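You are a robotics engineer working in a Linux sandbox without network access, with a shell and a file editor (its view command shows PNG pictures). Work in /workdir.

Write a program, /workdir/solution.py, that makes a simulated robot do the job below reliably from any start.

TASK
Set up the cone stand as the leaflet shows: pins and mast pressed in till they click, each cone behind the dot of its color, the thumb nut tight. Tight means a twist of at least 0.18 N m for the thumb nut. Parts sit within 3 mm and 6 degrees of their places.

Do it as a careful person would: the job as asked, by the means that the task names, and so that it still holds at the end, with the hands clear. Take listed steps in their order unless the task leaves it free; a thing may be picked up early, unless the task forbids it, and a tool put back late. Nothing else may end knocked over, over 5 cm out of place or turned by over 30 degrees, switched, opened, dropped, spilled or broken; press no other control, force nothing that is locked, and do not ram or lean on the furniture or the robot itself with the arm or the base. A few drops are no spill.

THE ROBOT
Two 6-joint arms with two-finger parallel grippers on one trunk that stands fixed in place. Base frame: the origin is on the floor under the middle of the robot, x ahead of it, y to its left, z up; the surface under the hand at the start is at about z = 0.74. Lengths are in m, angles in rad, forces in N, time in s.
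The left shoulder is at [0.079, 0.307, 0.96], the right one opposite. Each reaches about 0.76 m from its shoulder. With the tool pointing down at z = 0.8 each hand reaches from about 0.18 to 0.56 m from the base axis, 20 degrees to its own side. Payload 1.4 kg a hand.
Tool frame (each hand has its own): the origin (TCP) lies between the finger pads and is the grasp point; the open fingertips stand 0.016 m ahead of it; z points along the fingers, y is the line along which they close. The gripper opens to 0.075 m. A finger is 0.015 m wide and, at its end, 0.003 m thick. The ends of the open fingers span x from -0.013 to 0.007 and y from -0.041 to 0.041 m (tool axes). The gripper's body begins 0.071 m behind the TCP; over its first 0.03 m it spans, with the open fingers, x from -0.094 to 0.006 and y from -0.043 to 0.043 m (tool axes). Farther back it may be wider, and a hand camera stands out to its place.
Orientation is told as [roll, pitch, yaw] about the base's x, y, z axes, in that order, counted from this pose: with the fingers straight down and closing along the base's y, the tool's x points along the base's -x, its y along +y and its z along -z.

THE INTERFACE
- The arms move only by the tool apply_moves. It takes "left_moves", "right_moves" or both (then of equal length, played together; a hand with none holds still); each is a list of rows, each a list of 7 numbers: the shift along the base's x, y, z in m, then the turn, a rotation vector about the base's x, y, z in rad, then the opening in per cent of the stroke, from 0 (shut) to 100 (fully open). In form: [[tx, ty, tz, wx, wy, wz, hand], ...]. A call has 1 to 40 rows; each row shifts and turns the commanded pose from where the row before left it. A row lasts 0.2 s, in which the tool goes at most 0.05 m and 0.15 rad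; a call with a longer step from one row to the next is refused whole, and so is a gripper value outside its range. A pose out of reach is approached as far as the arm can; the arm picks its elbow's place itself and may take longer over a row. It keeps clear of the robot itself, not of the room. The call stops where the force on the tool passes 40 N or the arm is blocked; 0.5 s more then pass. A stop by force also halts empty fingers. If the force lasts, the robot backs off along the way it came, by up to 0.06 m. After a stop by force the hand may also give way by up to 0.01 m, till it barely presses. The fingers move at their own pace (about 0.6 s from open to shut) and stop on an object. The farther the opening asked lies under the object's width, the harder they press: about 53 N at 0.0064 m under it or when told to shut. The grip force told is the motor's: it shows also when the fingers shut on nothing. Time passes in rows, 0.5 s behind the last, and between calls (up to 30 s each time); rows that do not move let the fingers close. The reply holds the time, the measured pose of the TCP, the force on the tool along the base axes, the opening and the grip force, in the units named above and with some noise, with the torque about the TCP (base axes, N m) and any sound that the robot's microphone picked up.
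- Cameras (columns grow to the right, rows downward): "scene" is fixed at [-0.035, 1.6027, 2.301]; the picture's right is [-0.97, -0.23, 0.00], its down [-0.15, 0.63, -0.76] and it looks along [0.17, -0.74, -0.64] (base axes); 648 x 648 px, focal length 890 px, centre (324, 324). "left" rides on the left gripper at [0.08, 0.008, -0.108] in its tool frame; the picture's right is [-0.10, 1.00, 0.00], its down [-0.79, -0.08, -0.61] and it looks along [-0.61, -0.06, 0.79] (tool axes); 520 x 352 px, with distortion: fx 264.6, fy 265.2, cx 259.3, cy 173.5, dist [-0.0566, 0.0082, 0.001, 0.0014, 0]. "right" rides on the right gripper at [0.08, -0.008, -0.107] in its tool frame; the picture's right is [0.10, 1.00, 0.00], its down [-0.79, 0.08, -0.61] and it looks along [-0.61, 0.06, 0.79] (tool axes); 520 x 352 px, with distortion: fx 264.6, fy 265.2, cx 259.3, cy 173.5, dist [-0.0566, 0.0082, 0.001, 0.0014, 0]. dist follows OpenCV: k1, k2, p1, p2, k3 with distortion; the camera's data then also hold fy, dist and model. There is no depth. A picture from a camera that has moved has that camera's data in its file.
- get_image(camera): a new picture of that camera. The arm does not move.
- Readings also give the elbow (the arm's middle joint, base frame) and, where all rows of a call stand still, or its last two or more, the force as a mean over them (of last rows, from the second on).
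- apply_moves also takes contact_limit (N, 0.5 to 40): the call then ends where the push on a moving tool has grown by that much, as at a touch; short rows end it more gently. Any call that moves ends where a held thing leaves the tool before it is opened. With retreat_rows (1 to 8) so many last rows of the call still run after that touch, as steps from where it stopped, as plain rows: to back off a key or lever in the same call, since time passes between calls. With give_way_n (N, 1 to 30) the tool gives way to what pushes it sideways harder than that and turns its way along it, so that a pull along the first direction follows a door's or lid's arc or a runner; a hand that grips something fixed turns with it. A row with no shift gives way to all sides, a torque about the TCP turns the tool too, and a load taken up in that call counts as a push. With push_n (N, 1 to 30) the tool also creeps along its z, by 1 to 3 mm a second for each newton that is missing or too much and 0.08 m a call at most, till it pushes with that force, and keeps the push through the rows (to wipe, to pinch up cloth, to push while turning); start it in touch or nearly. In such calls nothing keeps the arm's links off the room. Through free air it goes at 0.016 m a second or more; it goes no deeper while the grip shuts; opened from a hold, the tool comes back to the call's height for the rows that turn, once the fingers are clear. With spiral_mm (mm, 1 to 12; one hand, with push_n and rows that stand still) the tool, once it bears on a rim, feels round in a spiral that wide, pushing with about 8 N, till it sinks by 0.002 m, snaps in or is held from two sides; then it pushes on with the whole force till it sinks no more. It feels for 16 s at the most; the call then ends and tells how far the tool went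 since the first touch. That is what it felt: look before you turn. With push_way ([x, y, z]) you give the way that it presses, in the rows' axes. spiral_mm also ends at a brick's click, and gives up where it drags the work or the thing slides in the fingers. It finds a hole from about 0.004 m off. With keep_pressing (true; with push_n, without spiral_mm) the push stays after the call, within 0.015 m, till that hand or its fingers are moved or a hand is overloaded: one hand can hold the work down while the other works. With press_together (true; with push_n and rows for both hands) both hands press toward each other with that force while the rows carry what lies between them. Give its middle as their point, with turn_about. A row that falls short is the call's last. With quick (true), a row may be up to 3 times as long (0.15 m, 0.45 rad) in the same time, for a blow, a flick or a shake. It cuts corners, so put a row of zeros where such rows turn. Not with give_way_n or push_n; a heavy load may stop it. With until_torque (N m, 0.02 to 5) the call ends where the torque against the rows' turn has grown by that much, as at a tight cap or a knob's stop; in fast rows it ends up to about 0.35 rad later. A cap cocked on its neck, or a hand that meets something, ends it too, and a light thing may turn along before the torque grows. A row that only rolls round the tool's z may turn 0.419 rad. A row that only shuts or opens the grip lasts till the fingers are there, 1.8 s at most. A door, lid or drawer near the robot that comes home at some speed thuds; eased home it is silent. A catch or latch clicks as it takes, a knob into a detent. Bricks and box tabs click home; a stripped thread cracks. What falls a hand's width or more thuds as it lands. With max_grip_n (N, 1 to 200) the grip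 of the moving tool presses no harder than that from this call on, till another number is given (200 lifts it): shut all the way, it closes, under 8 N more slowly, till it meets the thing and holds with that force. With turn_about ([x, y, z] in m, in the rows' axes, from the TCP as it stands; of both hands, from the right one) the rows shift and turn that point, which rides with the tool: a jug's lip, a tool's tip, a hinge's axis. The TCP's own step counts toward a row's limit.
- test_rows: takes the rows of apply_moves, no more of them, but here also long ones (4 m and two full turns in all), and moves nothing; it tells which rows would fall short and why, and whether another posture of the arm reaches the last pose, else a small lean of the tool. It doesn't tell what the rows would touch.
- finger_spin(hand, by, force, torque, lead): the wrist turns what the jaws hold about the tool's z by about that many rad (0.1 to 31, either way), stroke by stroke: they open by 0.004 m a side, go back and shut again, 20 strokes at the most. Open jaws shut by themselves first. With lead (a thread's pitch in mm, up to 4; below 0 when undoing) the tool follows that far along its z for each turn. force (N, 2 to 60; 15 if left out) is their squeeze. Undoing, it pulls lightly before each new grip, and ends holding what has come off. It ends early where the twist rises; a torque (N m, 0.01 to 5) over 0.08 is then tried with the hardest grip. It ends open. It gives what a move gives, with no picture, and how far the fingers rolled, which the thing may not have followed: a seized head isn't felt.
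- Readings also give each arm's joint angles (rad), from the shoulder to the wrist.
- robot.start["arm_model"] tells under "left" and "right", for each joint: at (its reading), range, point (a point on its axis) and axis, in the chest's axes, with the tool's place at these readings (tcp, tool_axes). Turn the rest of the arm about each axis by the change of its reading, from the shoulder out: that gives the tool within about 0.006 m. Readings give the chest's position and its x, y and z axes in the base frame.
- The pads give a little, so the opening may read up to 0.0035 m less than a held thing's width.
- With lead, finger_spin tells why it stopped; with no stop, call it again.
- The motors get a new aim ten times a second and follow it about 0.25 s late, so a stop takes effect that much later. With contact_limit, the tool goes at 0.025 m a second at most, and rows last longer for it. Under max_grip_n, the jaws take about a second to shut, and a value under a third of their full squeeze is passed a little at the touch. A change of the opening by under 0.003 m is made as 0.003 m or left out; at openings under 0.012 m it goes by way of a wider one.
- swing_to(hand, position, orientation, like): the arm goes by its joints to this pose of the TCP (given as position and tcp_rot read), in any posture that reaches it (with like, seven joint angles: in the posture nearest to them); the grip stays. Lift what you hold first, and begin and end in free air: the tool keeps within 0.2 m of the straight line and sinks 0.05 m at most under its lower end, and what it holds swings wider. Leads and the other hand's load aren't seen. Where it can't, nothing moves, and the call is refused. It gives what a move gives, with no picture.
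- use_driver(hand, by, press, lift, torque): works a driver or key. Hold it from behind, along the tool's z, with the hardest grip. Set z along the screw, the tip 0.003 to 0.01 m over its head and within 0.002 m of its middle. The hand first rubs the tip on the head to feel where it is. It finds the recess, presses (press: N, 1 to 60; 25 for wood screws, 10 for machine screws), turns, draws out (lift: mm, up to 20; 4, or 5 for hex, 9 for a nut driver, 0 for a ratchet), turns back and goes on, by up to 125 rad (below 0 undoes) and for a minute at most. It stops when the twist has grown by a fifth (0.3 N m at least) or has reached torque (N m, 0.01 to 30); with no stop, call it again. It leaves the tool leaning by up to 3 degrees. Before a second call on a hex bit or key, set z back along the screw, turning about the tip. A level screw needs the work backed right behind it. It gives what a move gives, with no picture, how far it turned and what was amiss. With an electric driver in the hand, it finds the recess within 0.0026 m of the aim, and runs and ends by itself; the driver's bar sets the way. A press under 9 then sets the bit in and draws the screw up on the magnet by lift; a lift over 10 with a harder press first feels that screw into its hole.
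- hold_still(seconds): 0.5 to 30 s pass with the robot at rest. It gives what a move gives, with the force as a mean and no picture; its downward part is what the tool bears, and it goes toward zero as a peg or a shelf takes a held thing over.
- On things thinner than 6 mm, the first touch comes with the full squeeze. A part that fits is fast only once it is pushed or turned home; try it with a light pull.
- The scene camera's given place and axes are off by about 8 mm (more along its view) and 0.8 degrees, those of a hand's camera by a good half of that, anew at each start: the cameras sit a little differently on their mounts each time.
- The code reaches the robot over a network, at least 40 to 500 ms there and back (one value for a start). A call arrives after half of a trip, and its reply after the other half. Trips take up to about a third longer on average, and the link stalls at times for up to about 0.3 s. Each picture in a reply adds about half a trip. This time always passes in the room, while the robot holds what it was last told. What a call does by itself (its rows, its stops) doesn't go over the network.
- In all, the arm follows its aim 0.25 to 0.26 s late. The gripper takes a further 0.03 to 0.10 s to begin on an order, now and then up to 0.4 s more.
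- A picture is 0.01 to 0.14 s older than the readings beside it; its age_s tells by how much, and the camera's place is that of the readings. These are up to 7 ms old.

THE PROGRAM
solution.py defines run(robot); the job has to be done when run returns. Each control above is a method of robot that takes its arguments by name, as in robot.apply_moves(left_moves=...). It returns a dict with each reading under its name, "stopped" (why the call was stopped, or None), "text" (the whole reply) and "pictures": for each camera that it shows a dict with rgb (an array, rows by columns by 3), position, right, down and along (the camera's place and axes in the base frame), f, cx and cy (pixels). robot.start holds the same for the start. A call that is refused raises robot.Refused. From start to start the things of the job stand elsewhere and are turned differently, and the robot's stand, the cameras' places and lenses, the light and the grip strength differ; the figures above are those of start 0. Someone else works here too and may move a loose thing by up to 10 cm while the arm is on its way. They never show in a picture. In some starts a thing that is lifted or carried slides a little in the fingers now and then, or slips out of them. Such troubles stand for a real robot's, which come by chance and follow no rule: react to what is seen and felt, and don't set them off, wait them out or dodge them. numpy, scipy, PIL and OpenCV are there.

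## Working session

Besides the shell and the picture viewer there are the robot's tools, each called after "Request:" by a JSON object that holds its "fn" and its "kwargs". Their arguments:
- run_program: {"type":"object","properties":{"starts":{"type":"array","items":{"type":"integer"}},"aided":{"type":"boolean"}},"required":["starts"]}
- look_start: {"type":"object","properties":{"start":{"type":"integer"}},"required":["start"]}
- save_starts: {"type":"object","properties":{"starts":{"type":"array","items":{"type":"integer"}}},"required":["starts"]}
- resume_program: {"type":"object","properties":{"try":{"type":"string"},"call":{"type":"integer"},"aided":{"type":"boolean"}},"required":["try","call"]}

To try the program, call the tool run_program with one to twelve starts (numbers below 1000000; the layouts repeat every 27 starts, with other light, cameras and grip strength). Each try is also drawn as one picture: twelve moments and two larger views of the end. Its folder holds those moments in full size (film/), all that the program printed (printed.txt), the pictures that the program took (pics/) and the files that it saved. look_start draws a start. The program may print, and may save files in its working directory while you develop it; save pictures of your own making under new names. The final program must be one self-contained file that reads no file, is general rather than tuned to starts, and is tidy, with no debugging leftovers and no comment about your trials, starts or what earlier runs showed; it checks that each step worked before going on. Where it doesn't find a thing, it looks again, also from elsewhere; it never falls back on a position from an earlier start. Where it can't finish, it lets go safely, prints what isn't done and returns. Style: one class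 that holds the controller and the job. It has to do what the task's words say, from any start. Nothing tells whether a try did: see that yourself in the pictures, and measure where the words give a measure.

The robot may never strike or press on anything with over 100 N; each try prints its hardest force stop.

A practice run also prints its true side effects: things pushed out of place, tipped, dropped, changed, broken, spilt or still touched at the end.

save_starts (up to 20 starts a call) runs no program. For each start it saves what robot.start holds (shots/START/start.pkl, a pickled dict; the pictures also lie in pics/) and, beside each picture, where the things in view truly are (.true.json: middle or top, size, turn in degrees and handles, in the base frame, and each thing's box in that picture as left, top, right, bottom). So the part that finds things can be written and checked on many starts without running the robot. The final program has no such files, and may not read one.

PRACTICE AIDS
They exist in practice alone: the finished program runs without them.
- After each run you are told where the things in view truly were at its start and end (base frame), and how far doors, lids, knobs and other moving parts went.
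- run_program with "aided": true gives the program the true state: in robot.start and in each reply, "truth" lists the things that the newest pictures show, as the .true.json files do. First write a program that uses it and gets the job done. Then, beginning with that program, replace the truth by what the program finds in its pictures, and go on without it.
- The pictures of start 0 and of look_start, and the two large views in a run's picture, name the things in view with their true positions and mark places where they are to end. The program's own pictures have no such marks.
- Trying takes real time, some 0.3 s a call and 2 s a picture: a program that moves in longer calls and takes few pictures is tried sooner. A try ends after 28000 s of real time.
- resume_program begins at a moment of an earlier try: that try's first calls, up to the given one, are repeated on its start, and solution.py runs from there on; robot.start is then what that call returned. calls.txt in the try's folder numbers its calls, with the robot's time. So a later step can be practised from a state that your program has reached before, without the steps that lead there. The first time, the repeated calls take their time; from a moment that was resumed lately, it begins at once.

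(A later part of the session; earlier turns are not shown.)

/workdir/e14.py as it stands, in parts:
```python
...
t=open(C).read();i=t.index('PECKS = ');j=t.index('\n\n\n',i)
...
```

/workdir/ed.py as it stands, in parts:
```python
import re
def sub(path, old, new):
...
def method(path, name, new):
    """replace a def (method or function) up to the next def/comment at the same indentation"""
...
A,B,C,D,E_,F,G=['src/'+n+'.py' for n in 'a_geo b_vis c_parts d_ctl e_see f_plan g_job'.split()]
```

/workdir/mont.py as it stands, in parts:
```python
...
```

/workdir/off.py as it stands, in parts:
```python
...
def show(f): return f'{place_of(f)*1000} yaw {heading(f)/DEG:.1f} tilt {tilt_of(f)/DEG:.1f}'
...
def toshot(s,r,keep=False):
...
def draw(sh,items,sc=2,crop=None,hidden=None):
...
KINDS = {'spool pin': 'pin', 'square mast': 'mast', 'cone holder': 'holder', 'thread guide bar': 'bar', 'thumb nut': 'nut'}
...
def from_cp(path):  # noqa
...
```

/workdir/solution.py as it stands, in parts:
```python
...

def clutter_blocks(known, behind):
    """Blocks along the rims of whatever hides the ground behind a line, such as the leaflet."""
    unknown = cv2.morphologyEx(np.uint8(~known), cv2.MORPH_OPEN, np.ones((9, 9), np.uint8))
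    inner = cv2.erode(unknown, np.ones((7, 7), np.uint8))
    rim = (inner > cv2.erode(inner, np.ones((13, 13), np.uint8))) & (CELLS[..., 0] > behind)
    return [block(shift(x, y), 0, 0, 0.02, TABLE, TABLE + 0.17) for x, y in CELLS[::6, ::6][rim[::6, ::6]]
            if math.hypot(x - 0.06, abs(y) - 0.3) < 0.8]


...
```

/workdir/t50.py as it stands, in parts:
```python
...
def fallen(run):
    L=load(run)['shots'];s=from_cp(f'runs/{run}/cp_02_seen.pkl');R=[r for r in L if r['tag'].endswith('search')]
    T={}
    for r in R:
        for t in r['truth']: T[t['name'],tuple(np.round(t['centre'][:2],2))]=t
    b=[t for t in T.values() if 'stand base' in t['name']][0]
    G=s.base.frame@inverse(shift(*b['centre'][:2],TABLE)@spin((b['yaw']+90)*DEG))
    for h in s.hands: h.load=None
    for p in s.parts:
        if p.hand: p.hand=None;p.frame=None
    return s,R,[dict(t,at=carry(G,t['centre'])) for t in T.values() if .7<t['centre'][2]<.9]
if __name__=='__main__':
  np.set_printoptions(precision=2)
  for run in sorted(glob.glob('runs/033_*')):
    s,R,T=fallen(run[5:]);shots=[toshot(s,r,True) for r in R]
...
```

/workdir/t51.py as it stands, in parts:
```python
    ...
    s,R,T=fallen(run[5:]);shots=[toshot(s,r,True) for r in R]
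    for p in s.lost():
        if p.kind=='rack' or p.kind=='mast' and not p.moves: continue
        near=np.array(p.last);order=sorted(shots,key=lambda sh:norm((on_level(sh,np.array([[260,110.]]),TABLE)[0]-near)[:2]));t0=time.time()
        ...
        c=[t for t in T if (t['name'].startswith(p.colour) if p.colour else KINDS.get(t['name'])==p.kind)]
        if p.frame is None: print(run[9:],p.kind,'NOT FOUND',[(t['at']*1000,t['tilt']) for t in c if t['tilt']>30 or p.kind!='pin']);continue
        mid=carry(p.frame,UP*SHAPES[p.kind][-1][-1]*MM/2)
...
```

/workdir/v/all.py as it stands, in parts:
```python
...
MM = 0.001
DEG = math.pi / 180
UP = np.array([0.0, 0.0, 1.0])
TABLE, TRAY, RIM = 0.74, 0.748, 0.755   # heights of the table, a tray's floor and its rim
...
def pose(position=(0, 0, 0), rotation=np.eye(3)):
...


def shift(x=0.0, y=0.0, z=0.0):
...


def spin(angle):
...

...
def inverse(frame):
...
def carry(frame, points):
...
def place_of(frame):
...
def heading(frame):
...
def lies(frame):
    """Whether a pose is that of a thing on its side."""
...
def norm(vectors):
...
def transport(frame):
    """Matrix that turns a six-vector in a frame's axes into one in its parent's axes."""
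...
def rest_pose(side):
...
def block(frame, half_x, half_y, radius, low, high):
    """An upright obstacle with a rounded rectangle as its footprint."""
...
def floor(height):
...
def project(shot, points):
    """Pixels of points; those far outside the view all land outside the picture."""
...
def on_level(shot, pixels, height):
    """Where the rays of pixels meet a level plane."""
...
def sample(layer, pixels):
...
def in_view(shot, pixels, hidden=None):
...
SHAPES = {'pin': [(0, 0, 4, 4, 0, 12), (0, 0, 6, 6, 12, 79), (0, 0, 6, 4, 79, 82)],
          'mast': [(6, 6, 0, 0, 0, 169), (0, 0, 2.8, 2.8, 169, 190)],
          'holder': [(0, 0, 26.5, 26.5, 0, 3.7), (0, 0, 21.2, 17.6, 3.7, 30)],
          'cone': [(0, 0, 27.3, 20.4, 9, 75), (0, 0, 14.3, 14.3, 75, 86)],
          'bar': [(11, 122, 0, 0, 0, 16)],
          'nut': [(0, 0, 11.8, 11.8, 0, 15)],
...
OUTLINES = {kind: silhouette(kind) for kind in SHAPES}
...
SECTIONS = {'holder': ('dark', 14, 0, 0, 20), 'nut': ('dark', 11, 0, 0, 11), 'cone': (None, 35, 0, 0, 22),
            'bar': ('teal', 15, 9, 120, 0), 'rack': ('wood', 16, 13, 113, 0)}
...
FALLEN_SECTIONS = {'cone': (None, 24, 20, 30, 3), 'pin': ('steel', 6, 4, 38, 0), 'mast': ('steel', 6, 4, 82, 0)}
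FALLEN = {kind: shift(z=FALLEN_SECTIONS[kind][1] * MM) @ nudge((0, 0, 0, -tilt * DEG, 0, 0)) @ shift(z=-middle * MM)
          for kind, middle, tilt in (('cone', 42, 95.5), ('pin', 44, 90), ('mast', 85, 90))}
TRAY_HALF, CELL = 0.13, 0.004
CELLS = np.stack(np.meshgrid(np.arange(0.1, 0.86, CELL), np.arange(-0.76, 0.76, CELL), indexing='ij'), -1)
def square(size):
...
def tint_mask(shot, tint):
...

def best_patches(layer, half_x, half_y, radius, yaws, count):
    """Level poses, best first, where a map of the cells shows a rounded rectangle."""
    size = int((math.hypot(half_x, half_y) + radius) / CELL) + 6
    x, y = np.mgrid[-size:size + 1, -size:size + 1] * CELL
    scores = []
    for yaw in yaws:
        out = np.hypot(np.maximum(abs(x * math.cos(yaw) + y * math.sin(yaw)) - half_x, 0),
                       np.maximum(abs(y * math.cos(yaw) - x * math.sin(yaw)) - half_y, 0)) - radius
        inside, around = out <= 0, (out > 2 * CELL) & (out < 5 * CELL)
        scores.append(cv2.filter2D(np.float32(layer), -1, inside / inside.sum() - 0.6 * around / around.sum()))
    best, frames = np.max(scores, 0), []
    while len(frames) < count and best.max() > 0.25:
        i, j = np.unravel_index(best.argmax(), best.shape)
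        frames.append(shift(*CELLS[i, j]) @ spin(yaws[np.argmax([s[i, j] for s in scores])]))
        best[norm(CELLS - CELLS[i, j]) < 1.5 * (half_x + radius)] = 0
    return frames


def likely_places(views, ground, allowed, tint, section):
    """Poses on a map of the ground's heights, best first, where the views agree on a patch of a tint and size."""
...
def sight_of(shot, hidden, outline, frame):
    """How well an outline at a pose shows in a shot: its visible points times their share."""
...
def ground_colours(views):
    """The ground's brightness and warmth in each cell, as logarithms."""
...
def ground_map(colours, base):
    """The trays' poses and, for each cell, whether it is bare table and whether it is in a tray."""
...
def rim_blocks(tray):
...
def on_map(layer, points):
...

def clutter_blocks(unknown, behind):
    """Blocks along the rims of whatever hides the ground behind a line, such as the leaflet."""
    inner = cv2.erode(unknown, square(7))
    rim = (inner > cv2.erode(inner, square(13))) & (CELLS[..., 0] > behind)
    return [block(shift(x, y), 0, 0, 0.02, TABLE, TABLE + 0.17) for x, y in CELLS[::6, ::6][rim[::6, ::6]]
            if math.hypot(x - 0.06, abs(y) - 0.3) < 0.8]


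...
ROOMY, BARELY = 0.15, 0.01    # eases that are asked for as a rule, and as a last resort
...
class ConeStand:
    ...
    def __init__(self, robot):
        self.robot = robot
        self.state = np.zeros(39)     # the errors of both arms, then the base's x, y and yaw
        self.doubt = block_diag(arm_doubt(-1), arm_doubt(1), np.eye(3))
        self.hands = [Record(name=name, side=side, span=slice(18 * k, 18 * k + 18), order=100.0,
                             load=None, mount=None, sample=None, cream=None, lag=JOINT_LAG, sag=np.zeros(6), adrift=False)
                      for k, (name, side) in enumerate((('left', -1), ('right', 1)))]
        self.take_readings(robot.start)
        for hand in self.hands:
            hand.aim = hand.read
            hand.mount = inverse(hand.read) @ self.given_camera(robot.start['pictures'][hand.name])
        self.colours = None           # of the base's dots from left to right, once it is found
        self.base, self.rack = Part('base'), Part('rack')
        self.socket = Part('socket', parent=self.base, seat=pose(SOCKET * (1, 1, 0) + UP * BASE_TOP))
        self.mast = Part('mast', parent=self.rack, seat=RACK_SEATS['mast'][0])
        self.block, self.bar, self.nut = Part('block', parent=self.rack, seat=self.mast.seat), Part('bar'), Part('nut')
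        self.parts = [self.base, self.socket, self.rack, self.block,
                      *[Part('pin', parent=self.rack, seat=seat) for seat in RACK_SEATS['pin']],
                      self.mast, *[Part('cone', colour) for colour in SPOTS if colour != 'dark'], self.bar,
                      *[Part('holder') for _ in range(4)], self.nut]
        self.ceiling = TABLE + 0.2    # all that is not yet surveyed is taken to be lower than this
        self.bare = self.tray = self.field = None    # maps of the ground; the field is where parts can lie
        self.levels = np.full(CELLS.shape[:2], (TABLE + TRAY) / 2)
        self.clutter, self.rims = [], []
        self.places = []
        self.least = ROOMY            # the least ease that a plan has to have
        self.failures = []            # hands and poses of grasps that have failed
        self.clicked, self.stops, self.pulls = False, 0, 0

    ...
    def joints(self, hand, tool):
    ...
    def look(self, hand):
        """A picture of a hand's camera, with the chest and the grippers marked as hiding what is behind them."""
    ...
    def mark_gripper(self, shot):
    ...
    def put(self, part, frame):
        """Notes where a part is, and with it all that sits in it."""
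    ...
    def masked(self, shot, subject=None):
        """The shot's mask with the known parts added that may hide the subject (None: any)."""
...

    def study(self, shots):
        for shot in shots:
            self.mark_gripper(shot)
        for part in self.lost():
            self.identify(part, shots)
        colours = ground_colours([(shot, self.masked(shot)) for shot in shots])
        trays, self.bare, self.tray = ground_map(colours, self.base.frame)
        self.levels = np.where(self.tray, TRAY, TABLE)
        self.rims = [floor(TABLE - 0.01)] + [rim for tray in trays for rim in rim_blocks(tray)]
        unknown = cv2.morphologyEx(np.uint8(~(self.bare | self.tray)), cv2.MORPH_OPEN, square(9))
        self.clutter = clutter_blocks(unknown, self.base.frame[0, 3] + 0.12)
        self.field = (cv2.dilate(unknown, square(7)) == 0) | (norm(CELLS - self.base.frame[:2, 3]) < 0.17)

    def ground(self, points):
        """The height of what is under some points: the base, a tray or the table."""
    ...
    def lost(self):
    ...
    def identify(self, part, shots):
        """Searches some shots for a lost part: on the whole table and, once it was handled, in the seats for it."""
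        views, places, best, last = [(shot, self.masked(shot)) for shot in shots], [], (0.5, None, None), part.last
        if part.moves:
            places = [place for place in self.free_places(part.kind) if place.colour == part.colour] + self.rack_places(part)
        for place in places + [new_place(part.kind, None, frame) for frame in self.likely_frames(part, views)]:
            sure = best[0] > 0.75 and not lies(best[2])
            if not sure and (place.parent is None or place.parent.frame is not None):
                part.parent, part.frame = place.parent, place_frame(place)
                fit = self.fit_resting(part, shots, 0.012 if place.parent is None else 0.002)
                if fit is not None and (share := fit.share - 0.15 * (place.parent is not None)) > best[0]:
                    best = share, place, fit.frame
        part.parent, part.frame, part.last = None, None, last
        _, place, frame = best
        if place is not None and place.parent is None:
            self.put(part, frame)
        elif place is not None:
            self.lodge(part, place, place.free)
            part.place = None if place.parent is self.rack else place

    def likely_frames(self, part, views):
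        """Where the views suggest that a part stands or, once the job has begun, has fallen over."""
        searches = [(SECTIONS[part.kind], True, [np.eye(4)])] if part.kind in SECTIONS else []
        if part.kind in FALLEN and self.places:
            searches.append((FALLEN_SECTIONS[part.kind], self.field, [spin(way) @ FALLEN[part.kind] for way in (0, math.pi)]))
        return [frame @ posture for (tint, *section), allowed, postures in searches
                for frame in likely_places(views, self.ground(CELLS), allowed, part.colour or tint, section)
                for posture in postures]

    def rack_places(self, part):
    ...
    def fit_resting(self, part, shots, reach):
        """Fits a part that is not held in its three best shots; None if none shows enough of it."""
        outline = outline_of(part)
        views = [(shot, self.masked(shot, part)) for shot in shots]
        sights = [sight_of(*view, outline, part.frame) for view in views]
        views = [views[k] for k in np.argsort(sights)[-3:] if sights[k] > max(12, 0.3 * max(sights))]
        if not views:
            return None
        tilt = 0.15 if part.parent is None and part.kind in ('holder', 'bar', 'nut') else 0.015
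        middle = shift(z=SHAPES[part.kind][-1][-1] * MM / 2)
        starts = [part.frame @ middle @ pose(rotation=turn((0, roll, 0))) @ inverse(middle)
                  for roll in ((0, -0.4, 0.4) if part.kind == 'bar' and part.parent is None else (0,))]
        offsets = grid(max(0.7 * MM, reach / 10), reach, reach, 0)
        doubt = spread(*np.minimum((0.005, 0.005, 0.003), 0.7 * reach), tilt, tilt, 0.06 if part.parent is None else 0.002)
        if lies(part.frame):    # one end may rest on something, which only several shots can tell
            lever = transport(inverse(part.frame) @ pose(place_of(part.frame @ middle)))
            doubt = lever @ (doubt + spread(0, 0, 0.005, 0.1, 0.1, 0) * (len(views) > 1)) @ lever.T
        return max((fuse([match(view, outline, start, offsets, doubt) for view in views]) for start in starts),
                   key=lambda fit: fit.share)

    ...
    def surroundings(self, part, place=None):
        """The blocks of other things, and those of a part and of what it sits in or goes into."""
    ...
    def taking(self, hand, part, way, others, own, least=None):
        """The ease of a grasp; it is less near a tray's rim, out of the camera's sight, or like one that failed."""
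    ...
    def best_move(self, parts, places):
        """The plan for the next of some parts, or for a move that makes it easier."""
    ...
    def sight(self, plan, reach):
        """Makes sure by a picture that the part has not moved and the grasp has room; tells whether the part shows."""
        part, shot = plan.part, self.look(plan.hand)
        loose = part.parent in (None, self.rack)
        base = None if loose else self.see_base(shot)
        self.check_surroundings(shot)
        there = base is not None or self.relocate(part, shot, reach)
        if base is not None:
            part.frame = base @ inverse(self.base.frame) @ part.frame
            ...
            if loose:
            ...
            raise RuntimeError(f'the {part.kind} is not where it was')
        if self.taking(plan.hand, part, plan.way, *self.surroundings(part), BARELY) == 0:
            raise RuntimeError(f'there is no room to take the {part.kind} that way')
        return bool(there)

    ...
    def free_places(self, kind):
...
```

View /workdir/v/a.png

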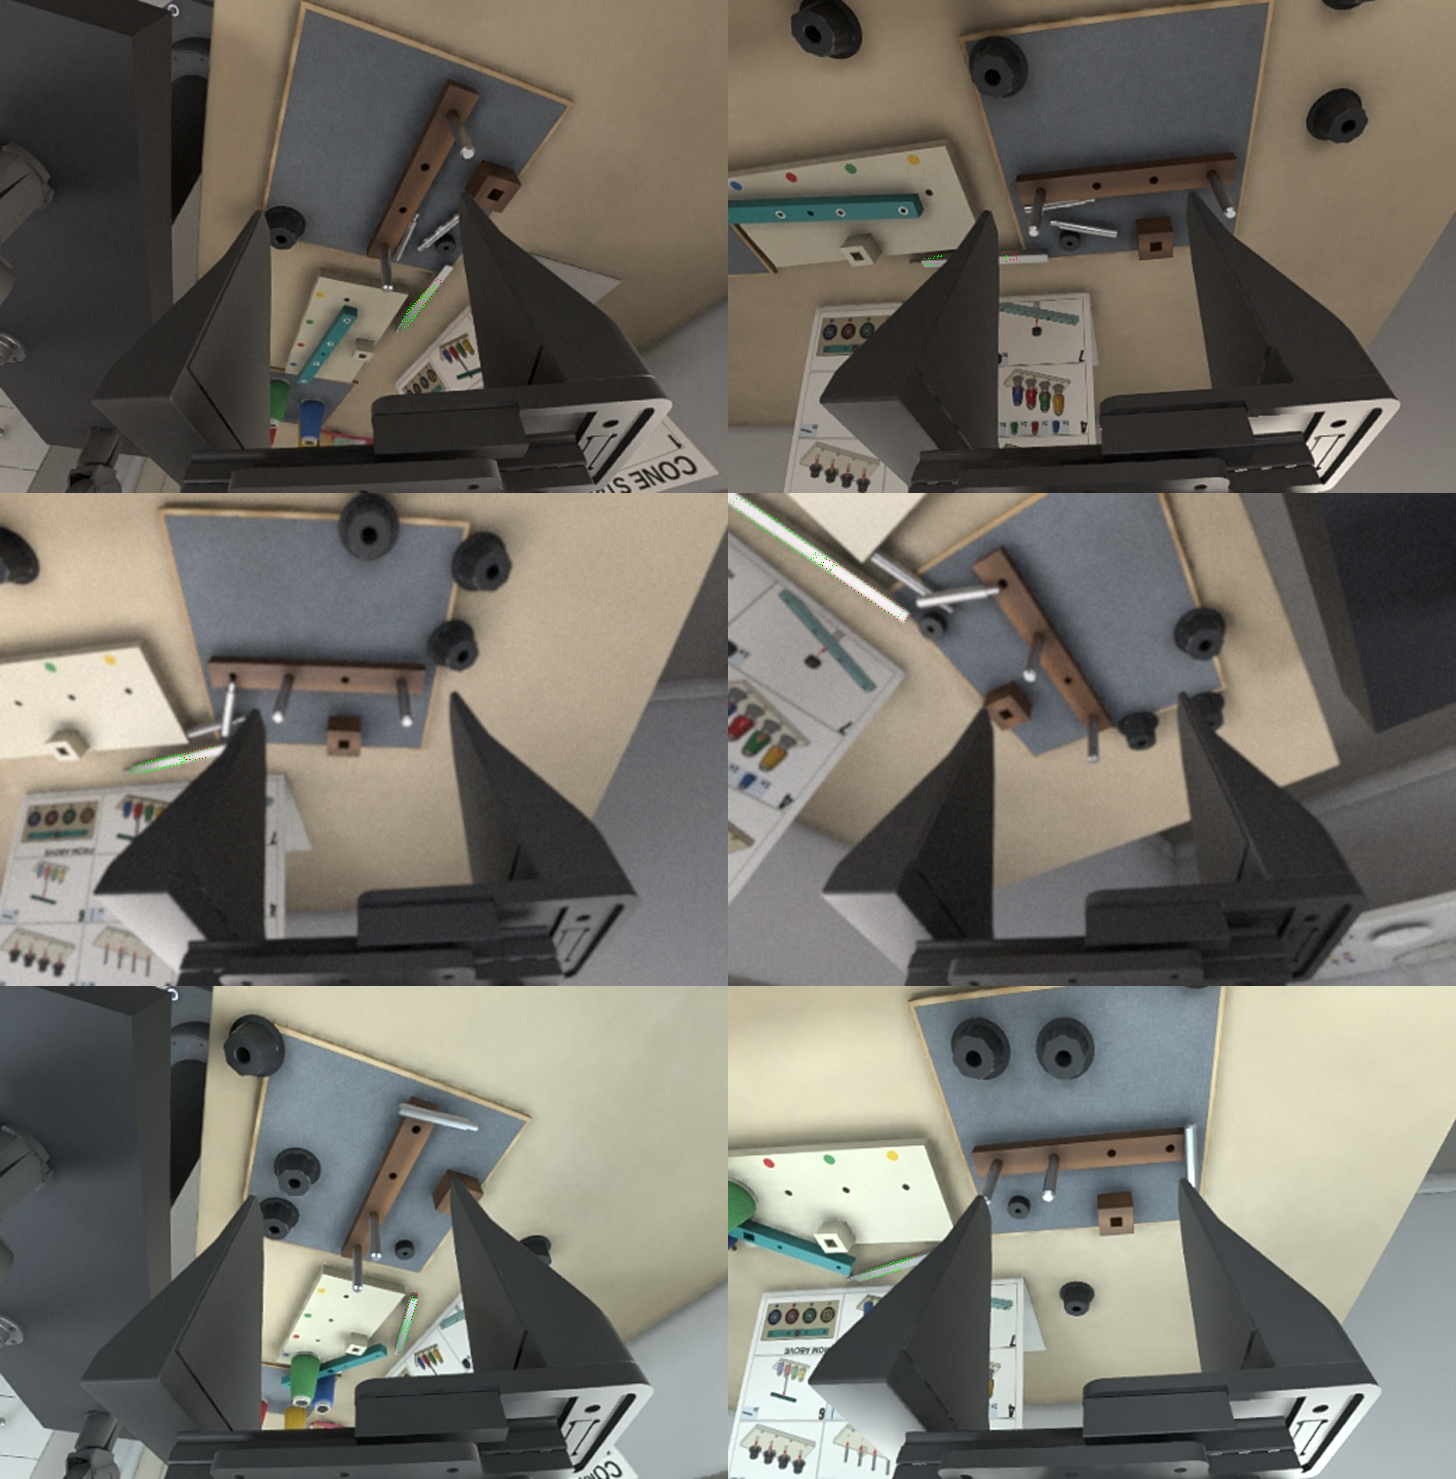

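```bash
cd /workdir && cat > e22.py <<'EOF'
from ed import *
method(C,'best_patches','''
def best_patches(layer, half_x, half_y, radius, yaws, count):
    """Level poses, best first, where a map of the cells shows a rounded rectangle."""
    def outside(points, yaw):
        return norm(np.maximum(abs(points @ spin(yaw)[:2, :2]) - (half_x, half_y), 0)) - radius

    size, scores = int((math.hypot(half_x, half_y) + radius) / CELL) + 6, []
    for yaw in yaws:
        out = outside(np.moveaxis(np.mgrid[-size:size + 1, -size:size + 1], 0, 2) * CELL, yaw)
        inside, around = out <= 0, (out > 2 * CELL) & (out < 5 * CELL)
        scores.append(cv2.filter2D(np.float32(layer), -1, inside / inside.sum() - 0.6 * around / around.sum()))
    best, frames = np.max(scores, 0), []
    while len(frames) < count and best.max() > 0.25:
        i, j = np.unravel_index(best.argmax(), best.shape)
        frames.append(shift(*CELLS[i, j]) @ spin(yaws[np.argmax([s[i, j] for s in scores])]))
        best[outside(CELLS - CELLS[i, j], heading(frames[-1])) < (half_x + radius) / 2] = 0
    return frames
''')
method(E_,'likely_frames','''
    def likely_frames(self, part, views):
        """Where the views suggest that a part stands or, once the job has begun, has fallen over."""
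        searches = [(SECTIONS[part.kind], True, np.eye(4))] if part.kind in SECTIONS else []
        if part.kind in FALLEN and self.places:
            searches.append((FALLEN_SECTIONS[part.kind], self.field, FALLEN[part.kind]))
        return [frame @ posture for (tint, *section), allowed, posture in searches
                for frame in likely_places(views, self.ground(CELLS), allowed, part.colour or tint, section)]
''')
sub(E_,'''        if lies(part.frame):    # one end may rest on something, which only several shots can tell
            lever = transport(inverse(part.frame) @ pose(place_of(part.frame @ middle)))
''','''        if lies(part.frame):    # either way round; one end may rest on something, which only several shots can tell
            centre = pose(place_of(part.frame @ middle))
            starts.append(centre @ spin(math.pi) @ inverse(centre) @ part.frame)
            lever = transport(inverse(part.frame) @ centre)
''')
sub(G,'''        part, shot = plan.part, self.look(plan.hand)
''','''        part, shot, before = plan.part, self.look(plan.hand), plan.part.frame
''')
sub(G,'''        if self.taking(plan.hand, part, plan.way, *self.surroundings(part), BARELY) == 0:
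''','''        if before[:3, 2] @ part.frame[:3, 2] < 0:
            raise RuntimeError(f'the {part.kind} lies the other way round')
        if self.taking(plan.hand, part, plan.way, *self.surroundings(part), BARELY) == 0:
''')
EOF
python3 e22.py && sed -i "s/for p in s.lost():/for p in sorted(s.lost(),key=lambda p:p.kind!='mast'):/; s/if p.kind=='rack' or p.kind=='mast' and not p.moves: continue/if p.kind=='rack' or p.kind=='mast' and not any('mast' in t['name'] and t['tilt']>30 for t in T): continue/" t51.py && time python3 t51.py '033_*'
```

```text
start1 pin k 2 err [-2. 11. -0.] tilt 91/90 dir -9 share 0.82 1s 
start1 pin k 2 err [ 5.  3. -2.] tilt 91/90 dir -95 share 0.95 1s 
start1 cone k 2 err [ 3. -1. -2.] tilt 101/95 dir 65 share 0.61 1s 
start1 cone k 2 err [0. 0. 1.] tilt 0/0 dir 37 share 0.86 0s 
start10 mast k 2 err [ 9. 21. -6.] tilt 89/93 dir -92 share 0.68 1s 
start10 pin k 2 err [ 187. -313.  -47.] tilt 90/0 dir -90 share 0.95 1s 
start10 pin k 2 err [2. 1. 2.] tilt 88/90 dir 72 share 0.93 1s 
start10 cone k 2 err [-4.  0.  0.] tilt 0/0 dir 73 share 0.97 0s 
start10 cone k 2 err [-4. -2. -0.] tilt 1/0 dir 29 share 0.90 0s 
start10 bar k 2 err [-0. -1.  0.] tilt 0/0 dir 39 share 0.98 1s 
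start13 pin k 4 err [-15.   1. -39.] tilt 89/0 dir 79 share 0.71 2s 
start13 pin k 4 err [-8.  5.  0.] tilt 91/90 dir -92 share 0.85 2s 
start13 cone k 2 err [-3. -1.  1.] tilt 0/0 dir 77 share 0.89 1s 
start13 cone k 2 err [-2. -1.  0.] tilt 1/0 dir 55 share 0.88 1s 
start14 pin k 2 err [-26. -22. -34.] tilt 89/0 dir 91 share 0.56 1s 
start14 cone k 2 err [-4. -3.  1.] tilt 1/0 dir 23 share 0.78 1s 
start14 cone k 2 err [-2. -2.  1.] tilt 0/0 dir 18 share 0.93 0s 
start3 mast k 2 err [  64. -183.   -4.] tilt 89/93 dir 91 share 0.82 1s 
start3 pin k 2 err [ 47. -23.  -7.] tilt 90/90 dir 100 share 0.84 1s 
start3 pin k 2 err [  62. -108.   -7.] tilt 90/90 dir -80 share 0.82 1s 
start3 cone k 2 err [ 2.  1. -5.] tilt 2/13 dir 90 share 0.55 1s 
start3 cone k 2 err [-1.  1.  2.] tilt 1/0 dir 30 share 0.89 0s 
start3 cone k 2 err [-1.  1.  1.] tilt 1/0 dir 26 share 0.92 0s 
start5 mast k 2 err [ 1.  5. -3.] tilt 87/90 dir 107 share 0.84 1s 
start5 pin k 2 err [-157.   -7.  -40.] tilt 91/0 dir -90 share 0.82 1s Traceback (most recent call last):
  File "/workdir/t51.py", line 16, in <module>
    print(run[9:],p.kind,'k',k,'err',(mid-t['at'])*1000,f"tilt {tilt_of(p.frame)/DEG:.0f}/{t['tilt']} dir {math.atan2(ax[1],ax[0])/DEG:.0f} share {fit.share:.2f} {time.time()-t0:.0f}s",'seat' if p.parent else '')
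                                                                                                                                                   ^^^^^^^^^
AttributeError: 'NoneType' object has no attribute 'share'

real	0m24.796s
user	0m24.595s
sys	0m0.379s
```

```bash
cd /workdir && cat > t53.py <<'EOF'
from t50 import *
np.set_printoptions(precision=0)
ims=[]
for run in sorted(glob.glob('runs/033_*')):
    s,R,T=fallen(run[5:]);shots=[toshot(s,r,True) for r in R]
    for p in sorted(s.lost(),key=lambda p:p.kind!='mast'):
        if p.kind not in('pin','mast') or p.kind=='mast' and not any('mast' in t['name'] and t['tilt']>30 for t in T): continue
        near=np.array(p.last);order=sorted(shots,key=lambda sh:norm((on_level(sh,np.array([[260,110.]]),TABLE)[0]-near)[:2]));t0=time.time()
        for k in range(2,17,2):
            s.identify(p,order[max(0,k-6):k])
            if p.frame is not None: break
        c=[t for t in T if KINDS.get(t['name'])==p.kind]
        if p.frame is None: print(run[9:],p.kind,'NOT FOUND');continue
        mid=carry(p.frame,UP*SHAPES[p.kind][-1][-1]*MM/2);t=min(c,key=lambda t:norm(t['at']-mid))
        print(run[9:],p.kind,k,mid*1000,(mid-t['at'])*1000)
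        if norm(mid-t['at'])>.02:
            v=sorted(order[max(0,k-6):k],key=lambda sh:-sight_of(sh,s.masked(sh,p),OUTLINES[p.kind],p.frame))[:2]
            for sh in v:
                u,w=project(sh,mid[None])[0];m=draw(sh,[(p.frame,OUTLINES[p.kind],(0,0,255))],2,(u,w,75),s.masked(sh,p));cv2.putText(m,run[9:]+p.kind,(5,15),0,.5,(0,255,255));ims.append(m)
ims=ims[:20];ims+=[0*ims[0]]*(-len(ims)%4)
cv2.imwrite('v/a.png',np.vstack([np.hstack(ims[i:i+4]) for i in range(0,len(ims),4)]))
EOF
python3 t53.py
```

```text
start1 pin 2 [456.  40. 746.] [-2. 11. -0.]
start1 pin 2 [559. 103. 752.] [ 5.  3. -2.]
start10 mast 2 [511. 153. 744.] [ 9. 21. -6.]
start10 pin 2 [588. -77. 746.] [ 187. -313.  -47.]
start10 pin 2 [464. 277. 756.] [2. 1. 2.]
start13 pin 4 [521. 320. 754.] [-15.   1. -39.]
start13 pin 4 [561. -34. 767.] [-8.  5.  0.]
start14 pin 2 [507. 302. 759.] [-26. -22. -34.]
start3 mast 2 [ 566. -153.  746.] [  64. -183.   -4.]
start3 pin 2 [498.  83. 747.] [ 47. -23.  -7.]
start3 pin 2 [513.  -1. 747.] [  62. -108.   -7.]
start5 mast 2 [537.  12. 743.] [ 1.  5. -3.]
start5 pin 2 [228. 248. 753.] [-157.   -7.  -40.]
start5 pin 2 [ 670. -318.  746.] [ 286. -513.  -47.]
start7 pin 2 [481.  67. 753.] [-7.  0. -1.]
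start7 pin 2 [812. 280. 747.] [378.  64. -46.]
start8 mast 2 [566. 126. 744.] [ 4. 20. -2.]
start8 pin 2 [513. 178. 745.] [ 3. -4. -1.]
start8 pin 2 [466. 460. 746.] [ 33.  95. -47.]
```

View /workdir/v/a.png

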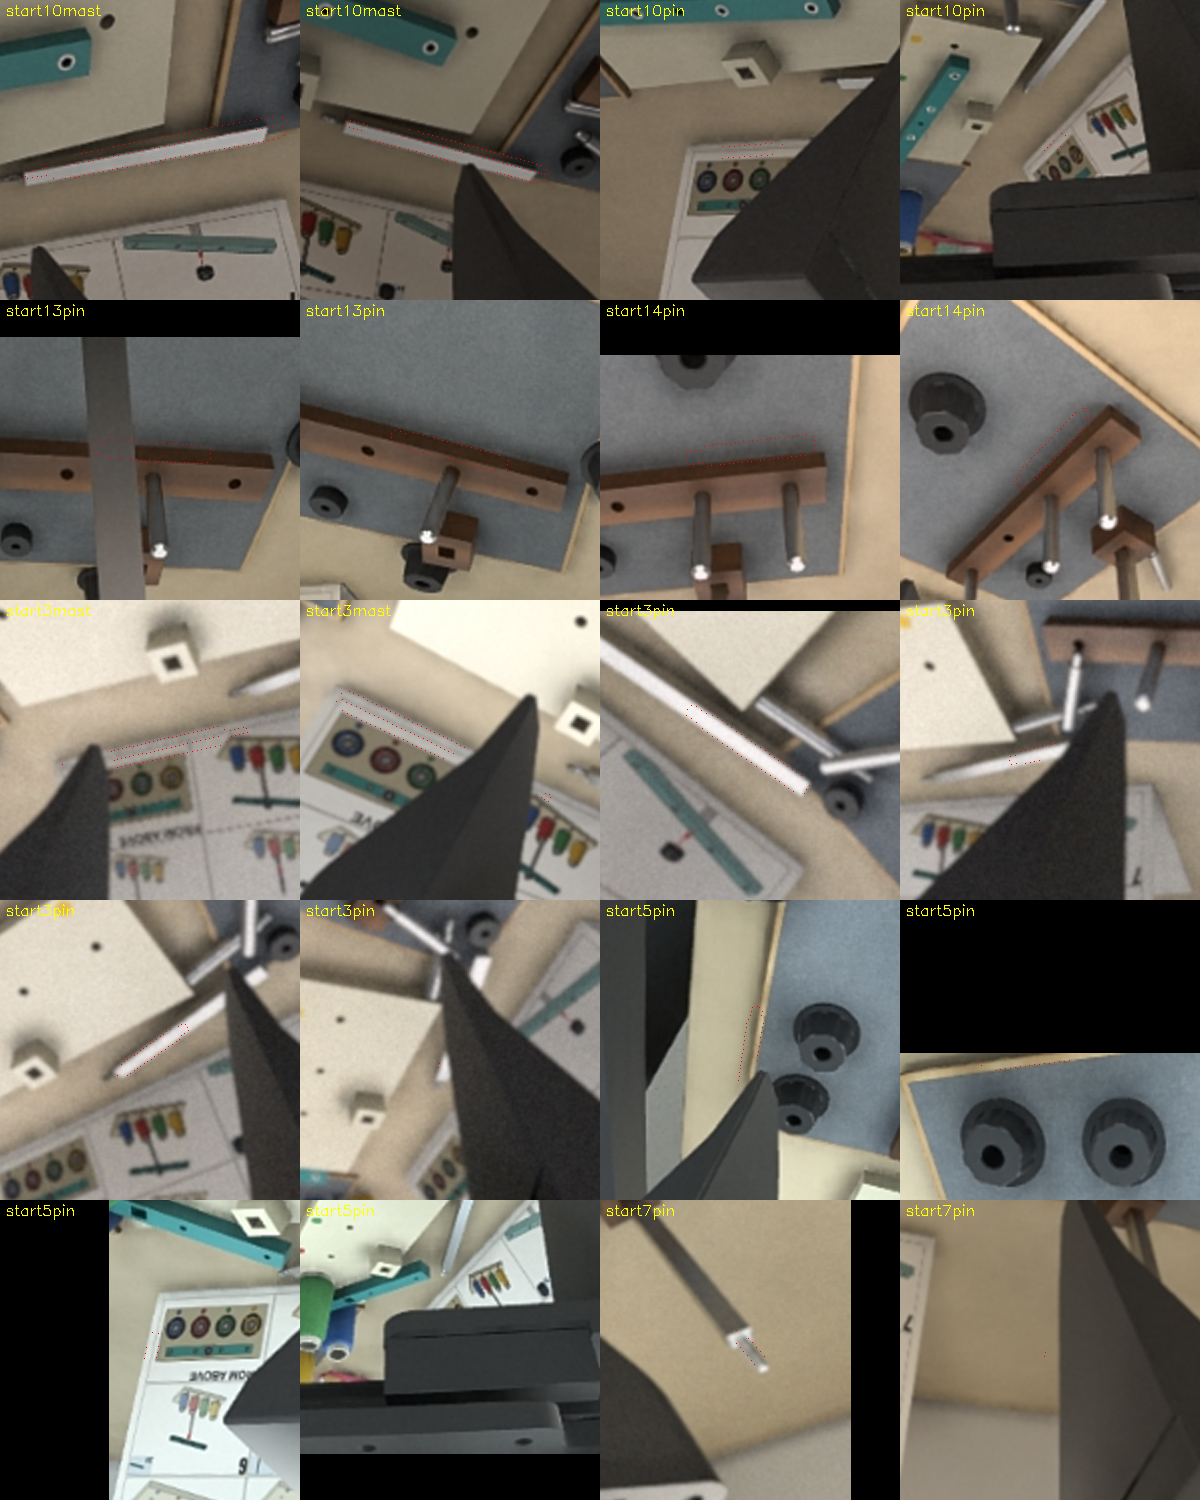

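```bash
cd /workdir && cat > e23.py <<'EOF'
from ed import *
method(C,'likely_places','''
def tint_map(views, heights, tint):
    """For each cell, the share of the views that show a tint at its height."""
    points, votes, sights = np.dstack([CELLS, heights]), 0, 0
    for shot, hidden in views:
        pixels = project(shot, points)
        weight = in_view(shot, pixels, hidden) / norm(points - place_of(shot.camera)) ** 2
        votes, sights = votes + weight * sample(tint_mask(shot, tint), pixels), sights + weight
    return np.float32(votes / (sights + 0.3))


def likely_places(views, ground, allowed, tint, section):
    """Poses on a map of the ground's heights, best first, where the views agree on a patch of a tint and size."""
    height, half_x, half_y, radius = np.array(section) * MM
    layer = tint_map(views, ground + height, tint) * allowed
    frames = best_patches(layer, half_x, half_y, radius, np.arange(-90, 90, 4 if half_y else 180) * DEG, 4)
    return [shift(z=on_map(ground, place_of(frame))) @ frame for frame in frames]
''')
method(C,'clutter_blocks','''
def clutter_blocks(known, behind):
    """Blocks along the rims of whatever hides the ground behind a line, such as the leaflet."""
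    inner = cv2.erode(cv2.morphologyEx(np.uint8(~known), cv2.MORPH_OPEN, square(9)), square(7))
    rim = (inner > cv2.erode(inner, square(13))) & (CELLS[..., 0] > behind)
    return [block(shift(x, y), 0, 0, 0.02, TABLE, TABLE + 0.17) for x, y in CELLS[::6, ::6][rim[::6, ::6]]
            if math.hypot(x - 0.06, abs(y) - 0.3) < 0.8]
''')
method(E_,'study','''
    def study(self, shots):
        for shot in shots:
            self.mark_gripper(shot)
        for part in self.lost():
            self.identify(part, shots)
        views = [(shot, self.masked(shot)) for shot in shots]
        trays, self.bare, self.tray = ground_map(ground_colours(views), self.base.frame)
        self.levels = np.where(self.tray, TRAY, TABLE)
        self.rims = [floor(TABLE - 0.01)] + [rim for tray in trays for rim in rim_blocks(tray)]
        self.clutter = clutter_blocks(self.bare | self.tray, self.base.frame[0, 3] + 0.12)
        self.grey = cv2.dilate(tint_map(views, self.levels + 6 * MM, 'steel'), square(3))
''')
method(E_,'likely_frames','''
    def likely_frames(self, part, views):
        """Where the views suggest that a part stands or, once the job has begun, has fallen over."""
        searches = [(SECTIONS[part.kind], 1, np.eye(4))] if part.kind in SECTIONS else []
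        if part.kind in FALLEN and self.places and (part.colour or len(views) > 4):
            searches.append((FALLEN_SECTIONS[part.kind], 1 if part.colour else 1 - self.grey, FALLEN[part.kind]))
        return [frame @ posture for (tint, *section), allowed, posture in searches
                for frame in likely_places(views, self.ground(CELLS), allowed, part.colour or tint, section)]
''')
sub(D,"self.bare = self.tray = self.field = None    # maps of the ground; the field is where parts can lie","self.bare = self.tray = self.grey = None    # maps of the ground; grey is what looked like steel at first")
sub(E_,'''            centre = pose(place_of(part.frame @ middle))
            starts.append(centre @ spin(math.pi) @ inverse(centre) @ part.frame)
            lever = transport(inverse(part.frame) @ centre)
''','''            centre = pose(carry(part.frame @ inverse(FALLEN[part.kind]), UP * FALLEN_SECTIONS[part.kind][1] * MM))
            starts.append(centre @ spin(math.pi) @ inverse(centre) @ part.frame)
            lever = transport(inverse(part.frame) @ centre)
''')
EOF
python3 e23.py && python3 - <<'EOF'
import re
t=open('/workdir/off.py').read()
t=re.sub(r's\.field=\(cv2.*?else s\.field;','',t);open('/workdir/off.py','w').write(t)
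t=open('/workdir/t50.py').read()
t=t.replace("    for h in s.hands: h.load=None\n","""    for h in s.hands: h.load=None
    s0=from_cp(f'runs/{run}/cp_00_start.pkl');V=[toshot(s0,r,True) for r in L if r['tag'].endswith('survey')][:-6]
    s.grey=cv2.dilate(tint_map([(v,s0.masked(v)) for v in V],s.levels+6*MM,'steel'),square(3))
""");open('/workdir/t50.py','w').write(t)
EOF
python3 t53.py
```

```text
start1 pin 6 [458.  34. 748.] [-0.  4.  2.]
start1 pin 6 [556. 101. 753.] [ 2.  1. -1.]
start10 mast 6 [501. 100. 750.] [ -0. -32.   0.]
start10 pin 6 [464. 277. 755.] [2. 1. 1.]
start10 pin 6 [ 674. -213.  746.] [ 273. -448.  -47.]
start13 pin 6 [561. -34. 767.] [-8.  5.  0.]
start13 pin 8 [399. -24. 744.] [-6.  1. -2.]
start14 pin 10 [682. 235. 747.] [ -1. -11.  -2.]
start3 mast 6 [507.  33. 747.] [ 5.  2. -3.]
start3 pin 6 [453. 105. 756.] [ 2. -1.  2.]
start3 pin 6 [ 719. -289.  746.] [ 268. -396.   -8.]
start5 mast 6 [529.  27. 748.] [-7. 20.  2.]
start5 pin 6 [ 669. -317.  746.] [ 284. -512.  -47.]
start5 pin 6 [255. 724. 745.] [-143.  328.  -25.]
start7 pin 6 [ 702. -118.  747.] [ 208. -175.  -14.]
start7 pin 6 [813. 283. 746.] [379.  67. -47.]
start8 mast 6 [563. 103. 746.] [ 1. -3.  0.]
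start8 pin 6 [513. 179. 746.] [ 3. -3. -0.]
start8 pin 6 [450. 138. 765.] [-7. -1. -2.]
```

```bash
cd /workdir && cat > e24.py <<'EOF'
from ed import *
sub(E_,'''        self.grey = cv2.dilate(tint_map(views, self.levels + 6 * MM, 'steel'), square(3))
''','''        known = np.uint8(self.bare | self.tray | (norm(CELLS - self.base.frame[:2, 3]) < 0.16))
        self.field = cv2.erode(cv2.morphologyEx(known, cv2.MORPH_CLOSE, square(7)), square(5)) * (
            1 - cv2.dilate(tint_map(views, self.levels + 6 * MM, 'steel'), square(3)))
''')
sub(E_,"1 if part.colour else 1 - self.grey","1 if part.colour else self.field")
sub(D,"self.bare = self.tray = self.grey = None    # maps of the ground; grey is what looked like steel at first","self.bare = self.tray = self.field = None    # maps of the ground; the field is where a steel rod would stand out")
t=open('t50.py').read()
t=t.replace("s.grey=cv2.dilate(tint_map([(v,s0.masked(v)) for v in V],s.levels+6*MM,'steel'),square(3))","s.field=cv2.erode(cv2.morphologyEx(np.uint8(s.bare|s.tray|(norm(CELLS-s.base.frame[:2,3])<.16)),cv2.MORPH_CLOSE,square(7)),square(5))*(1-cv2.dilate(tint_map([(v,s0.masked(v)) for v in V],s.levels+6*MM,'steel'),square(3)))")
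open('t50.py','w').write(t)
EOF
python3 e24.py && python3 t53.py; cat t44.py t48.py
```

```text
start1 pin 6 [551. 103. 753.] [-2.  2. -1.]
start1 pin 6 [464.  28. 743.] [ 6. -2. -3.]
start10 mast 6 [501. 100. 750.] [ -0. -32.   0.]
start10 pin 6 [ 674. -213.  746.] [ 273. -448.  -47.]
start10 pin 6 [464. 275. 755.] [ 2. -1.  1.]
start13 pin 6 [397. -24. 746.] [-8.  2.  0.]
start13 pin 6 [561. -34. 767.] [-8.  5.  0.]
start14 pin 10 [682. 235. 747.] [ -1. -11.  -2.]
start3 mast 6 [507.  33. 747.] [ 5.  2. -3.]
start3 pin 6 [453. 105. 756.] [ 2. -1.  2.]
start3 pin 6 [ 717. -315.  747.] [ 266. -421.   -7.]
start5 mast 6 [ 214. -320.  754.] [-323. -327.    8.]
start5 pin 6 [527.  10. 743.] [ 142. -185.  -50.]
start5 pin 6 [522.  62. 744.] [ 137. -133.  -49.]
start7 pin 6 [483.  70. 756.] [-5.  3.  2.]
start7 pin 6 [846. 291. 745.] [412.  74. -48.]
start8 mast 6 [563. 103. 746.] [ 1. -3.  0.]
start8 pin 6 [513. 179. 746.] [ 3. -3. -0.]
start8 pin 6 [450. 138. 765.] [-7. -1. -2.]
from off import *
for path in sys.argv[1:]:
    s=from_cp(sorted(glob.glob('runs/'+path+'*'))[0]);kind=s.unfitted()[0].kind;parts=[p for p in s.unfitted() if p.kind==kind];out=[]
    for k in range(5):
        t=time.time();plan=s.best_move(parts,s.free_places(kind));w=plan.way
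        if not w: out.append('none');break
        out.append(f'{plan.part.kind} {plan.hand.name[0]} az{w.azimuth/DEG:.0f} l{w.lean/DEG:.0f} f{w.follow} r{w.roll/DEG:.0f} p{w.past*1000:.0f} e{plan.ease:.2f} {"ground" if plan.place.parent is None else ""} {time.time()-t:.0f}s')
        s.failures.append((plan.hand,s.grasp_pose(plan.part,w)))
    print(path,show(plan.part.frame),*out,sep='\n   ')
from off import *
FETCHING['holder']+= [(-10,0),(-18,0),(-26,0),(-34,0)]
for path in sys.argv[1:]:
    s=from_cp(sorted(glob.glob('runs/'+path+'*'))[0]);kind=s.unfitted()[0].kind;p=[p for p in s.unfitted() if p.kind==kind][0]
    print(path,show(p.frame),p.frame[:3,2]*57);s.least=BARELY;t=time.time()
    for st,(e,w) in s.takings(p,True).items():
        if e>0: print('  ',st,f'{e:.2f} az{w.azimuth/DEG:.0f} f{w.follow} r{w.roll/DEG:.0f}',s.joints(s.hands[st[0]=='right'],s.grasp_pose(p,w))/DEG)
    print(time.time()-t);s.least=ROOMY;t=time.time()
    plan=s.best_move([p],s.free_places(kind));w=plan.way
    if w: print(f'  -> {plan.hand.name} az{w.azimuth/DEG:.0f} l{w.lean/DEG:.0f} f{w.follow} r{w.roll/DEG:.0f} p{w.past*1000:.0f} e{plan.ease:.2f}',show(place_frame(plan.place)),time.time()-t)
```

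```bash
cd /workdir && cat > t54.py <<'EOF'
from t50 import *
np.set_printoptions(precision=0)
for run in sorted(glob.glob('runs/033_*')):
    s,R,T=fallen(run[5:]);shots=[toshot(s,r,True) for r in R]
    for p in sorted(s.lost(),key=lambda p:p.kind!='mast'):
        if p.kind not in('pin','mast') or p.kind=='mast' and not any('mast' in t['name'] and t['tilt']>30 for t in T): continue
        near=np.array(p.last);order=sorted(shots,key=lambda sh:norm((on_level(sh,np.array([[260,110.]]),TABLE)[0]-near)[:2]))[:8]
        views=[(sh,s.masked(sh)) for sh in order];layer=tint_map(views,s.ground(CELLS)+.006,'steel')*s.field
        c=[t for t in T if KINDS.get(t['name'])==p.kind and t['tilt']>30];out=[]
        for f in s.likely_frames(p,views):
            ax=carry(f,np.linspace(UP*.01,UP*(.16 if p.kind=='mast' else .075),12));sc=on_map(layer,ax).mean()
            mid=carry(f,UP*SHAPES[p.kind][-1][-1]*MM/2);e=min([norm(t['at']-mid) for t in c]+[1])
            p.frame=f;fit=s.fit_resting(p,order,.012);p.frame=None
            out.append(f"{sc:.2f}/{fit.share if fit else 0:.2f}{'*' if e<.025 else ''}")
        print(run[9:],p.kind,*out)
        if p.kind=='pin': break
        s.identify(p,order)
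EOF
python3 t54.py
```

```text
start1 pin 0.97/0.62* 0.73/0.62 0.60/0.98* 0.54/0.56
start10 mast 0.93/0.65* 0.63/0.70 0.59/0.86 0.50/0.33
start10 pin 0.96/0.84* 0.95/0.77* 0.78/0.83 0.75/0.89
start13 pin 0.71/0.83* 0.55/0.92* 0.50/0.21 0.52/0.47
start14 pin 0.77/0.00 0.76/0.10 0.65/0.00 0.64/0.48
start3 mast 0.99/0.65* 0.67/0.70* 0.67/0.50 0.51/0.53
start3 pin 0.81/0.65* 0.70/0.44 0.66/0.43 0.61/0.29
start5 mast 0.95/0.89 0.84/0.55 0.84/0.87 0.74/0.48
start5 pin 0.83/0.00 0.80/0.00 0.80/0.00 0.80/0.86
start7 pin 0.79/0.76* 0.74/0.00 0.60/0.00 0.57/0.00
start8 mast 0.82/0.96* 0.60/0.46 0.56/0.97 0.54/0.95*
start8 pin 0.99/0.80* 0.97/0.74* 0.80/0.00 0.64/0.55
```

```bash
cd /workdir && cat > e25.py <<'EOF'
from ed import *
sub(C,"""    frames = best_patches(layer, half_x, half_y, radius, np.arange(-90, 90, 4 if half_y else 180) * DEG, 4)
""","""    yaws = np.arange(-90, 90, 4 if half_y else 180) * DEG
    frames = best_patches(layer, half_x, half_y, radius, yaws, 1 if tint == 'steel' else 4)
""")
EOF
python3 e25.py && python3 t53.py && cat > t55.py <<'EOF'
# plans for fallen parts, from the drop experiment
from t50 import *
np.set_printoptions(precision=0)
def pl(plan):
    w=plan.way
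    return 'none' if not w or plan.ease==0 else f'{plan.part.kind} {plan.hand.name[0]} az{w.azimuth/DEG:.0f} l{w.lean/DEG:.0f} f{w.follow} r{w.roll/DEG:.0f} p{w.past*1000:.0f} e{plan.ease:.2f} -> '+(plan.place.parent.kind if plan.place.parent else show(plan.place.seat))
for run in sorted(glob.glob('runs/'+sys.argv[1])):
    s,R,T=fallen(run[5:]);shots=[toshot(s,r,True) for r in R]
    for h in s.hands: h.q=s.joints(h,rest_pose(h.side))
    for p in sorted(s.lost(),key=lambda p:p.kind!='mast'):
        if p.kind=='mast' and not any('mast' in t['name'] and t['tilt']>30 for t in T): continue
        near=np.array(p.last);order=sorted(shots,key=lambda sh:norm((on_level(sh,np.array([[260,110.]]),TABLE)[0]-near)[:2]))
        s.identify(p,order[:6])
    for p in s.parts:
        if p.frame is not None and lies(p.frame):
            places=[q for q in s.free_places(p.kind) if q.colour==p.colour][:1];t=time.time()
            known=s.parts;s.parts=[q for q in known if q.frame is not None]
            for k in range(3):
                for s.least in (ROOMY,BARELY):
                    plan=s.best_move([p],places)
                    if plan.ease: break
                ax=p.frame[:3,2];print(run[9:] if k==0 else '     ',p.kind,place_of(p.frame)*1000,f'dir {math.atan2(ax[1],ax[0])/DEG:.0f}',pl(plan),f'{time.time()-t:.0f}s',flush=True)
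                if plan.ease==0 or plan.place.parent or not lies(plan.place.seat): break
                old=p.frame;plan.part.moves+=1;s.put(plan.part,plan.place.seat)
            s.parts=known
EOF
timeout 550 python3 t55.py '033_*'
```

```text
start1 pin 6 [458.  34. 748.] [-0.  4.  2.]
start1 pin 6 [ 437. -519.  755.] [ -21. -549.    9.]
start10 mast 6 [508. 134. 746.] [ 7.  2. -4.]
start10 pin 6 [464. 277. 755.] [2. 1. 1.]
start10 pin 6 [426. 253. 753.] [ 2.  1. -1.]
start13 pin 6 [561. -34. 767.] [-8.  5.  0.]
start13 pin 6 [397. -24. 746.] [-8.  2.  0.]
start14 pin 10 [682. 235. 747.] [ -1. -11.  -2.]
start3 mast 6 [508.  37. 745.] [ 6.  7. -5.]
start3 pin 6 [453. 105. 756.] [ 2. -1.  2.]
start3 pin 6 [ 717. -315.  747.] [ 266. -421.   -7.]
start5 mast 6 [529.  27. 748.] [-7. 20.  2.]
start5 pin 6 [ 669. -317.  746.] [ 284. -512.  -47.]
start5 pin 12 [ 223. -248.  754.] [-161. -443.  -39.]
start7 pin 8 [485.  75. 753.] [-3.  9. -1.]
start7 pin 6 [813. 283. 746.] [379.  67. -47.]
start8 mast 6 [563. 103. 746.] [ 1. -3.  0.]
start8 pin 6 [517. 182. 745.] [ 6. -0. -1.]
start8 pin 6 [450. 138. 765.] [-7. -1. -2.]
start1 pin [417.  40. 748.] dir -9 pin r az270 l-95 f1 r-17 p0 e0.01 -> [340. -32. 746.] yaw 180.0 tilt 90.0 7s
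      pin [340. -32. 746.] dir -90 pin r az90 l56 f1 r0 p0 e0.36 -> base 8s
start1 pin [ 396. -520.  755.] dir 0 pin r az90 l120 f1 r0 p0 e0.27 -> [ 376. -240.  746.] yaw 0.0 tilt 90.0 5s
      pin [ 376. -240.  746.] dir 90 pin r az90 l62 f1 r0 p0 e0.35 -> base 6s
start1 cone [ 493. -297.  774.] dir -89 cone r az105 l30 f1 r0 p0 e0.79 -> [388. 140. 748.] yaw 0.0 tilt 0.0 7sTraceback (most recent call last):
  File "/workdir/t55.py", line 13, in <module>
    s.identify(p,order[:6])
    ~~~~~~~~~~^^^^^^^^^^^^^
  File "/workdir/v/all.py", line 1503, in identify
    fit = self.fit_resting(part, shots, 0.012 if place.parent is None else 0.002)
  File "/workdir/v/all.py", line 1544, in fit_resting
    centre = pose(carry(part.frame @ inverse(FALLEN[part.kind]), UP * FALLEN_SECTIONS[part.kind][1] * MM))
                                             ~~~~~~^^^^^^^^^^^
KeyError: 'bar'
```

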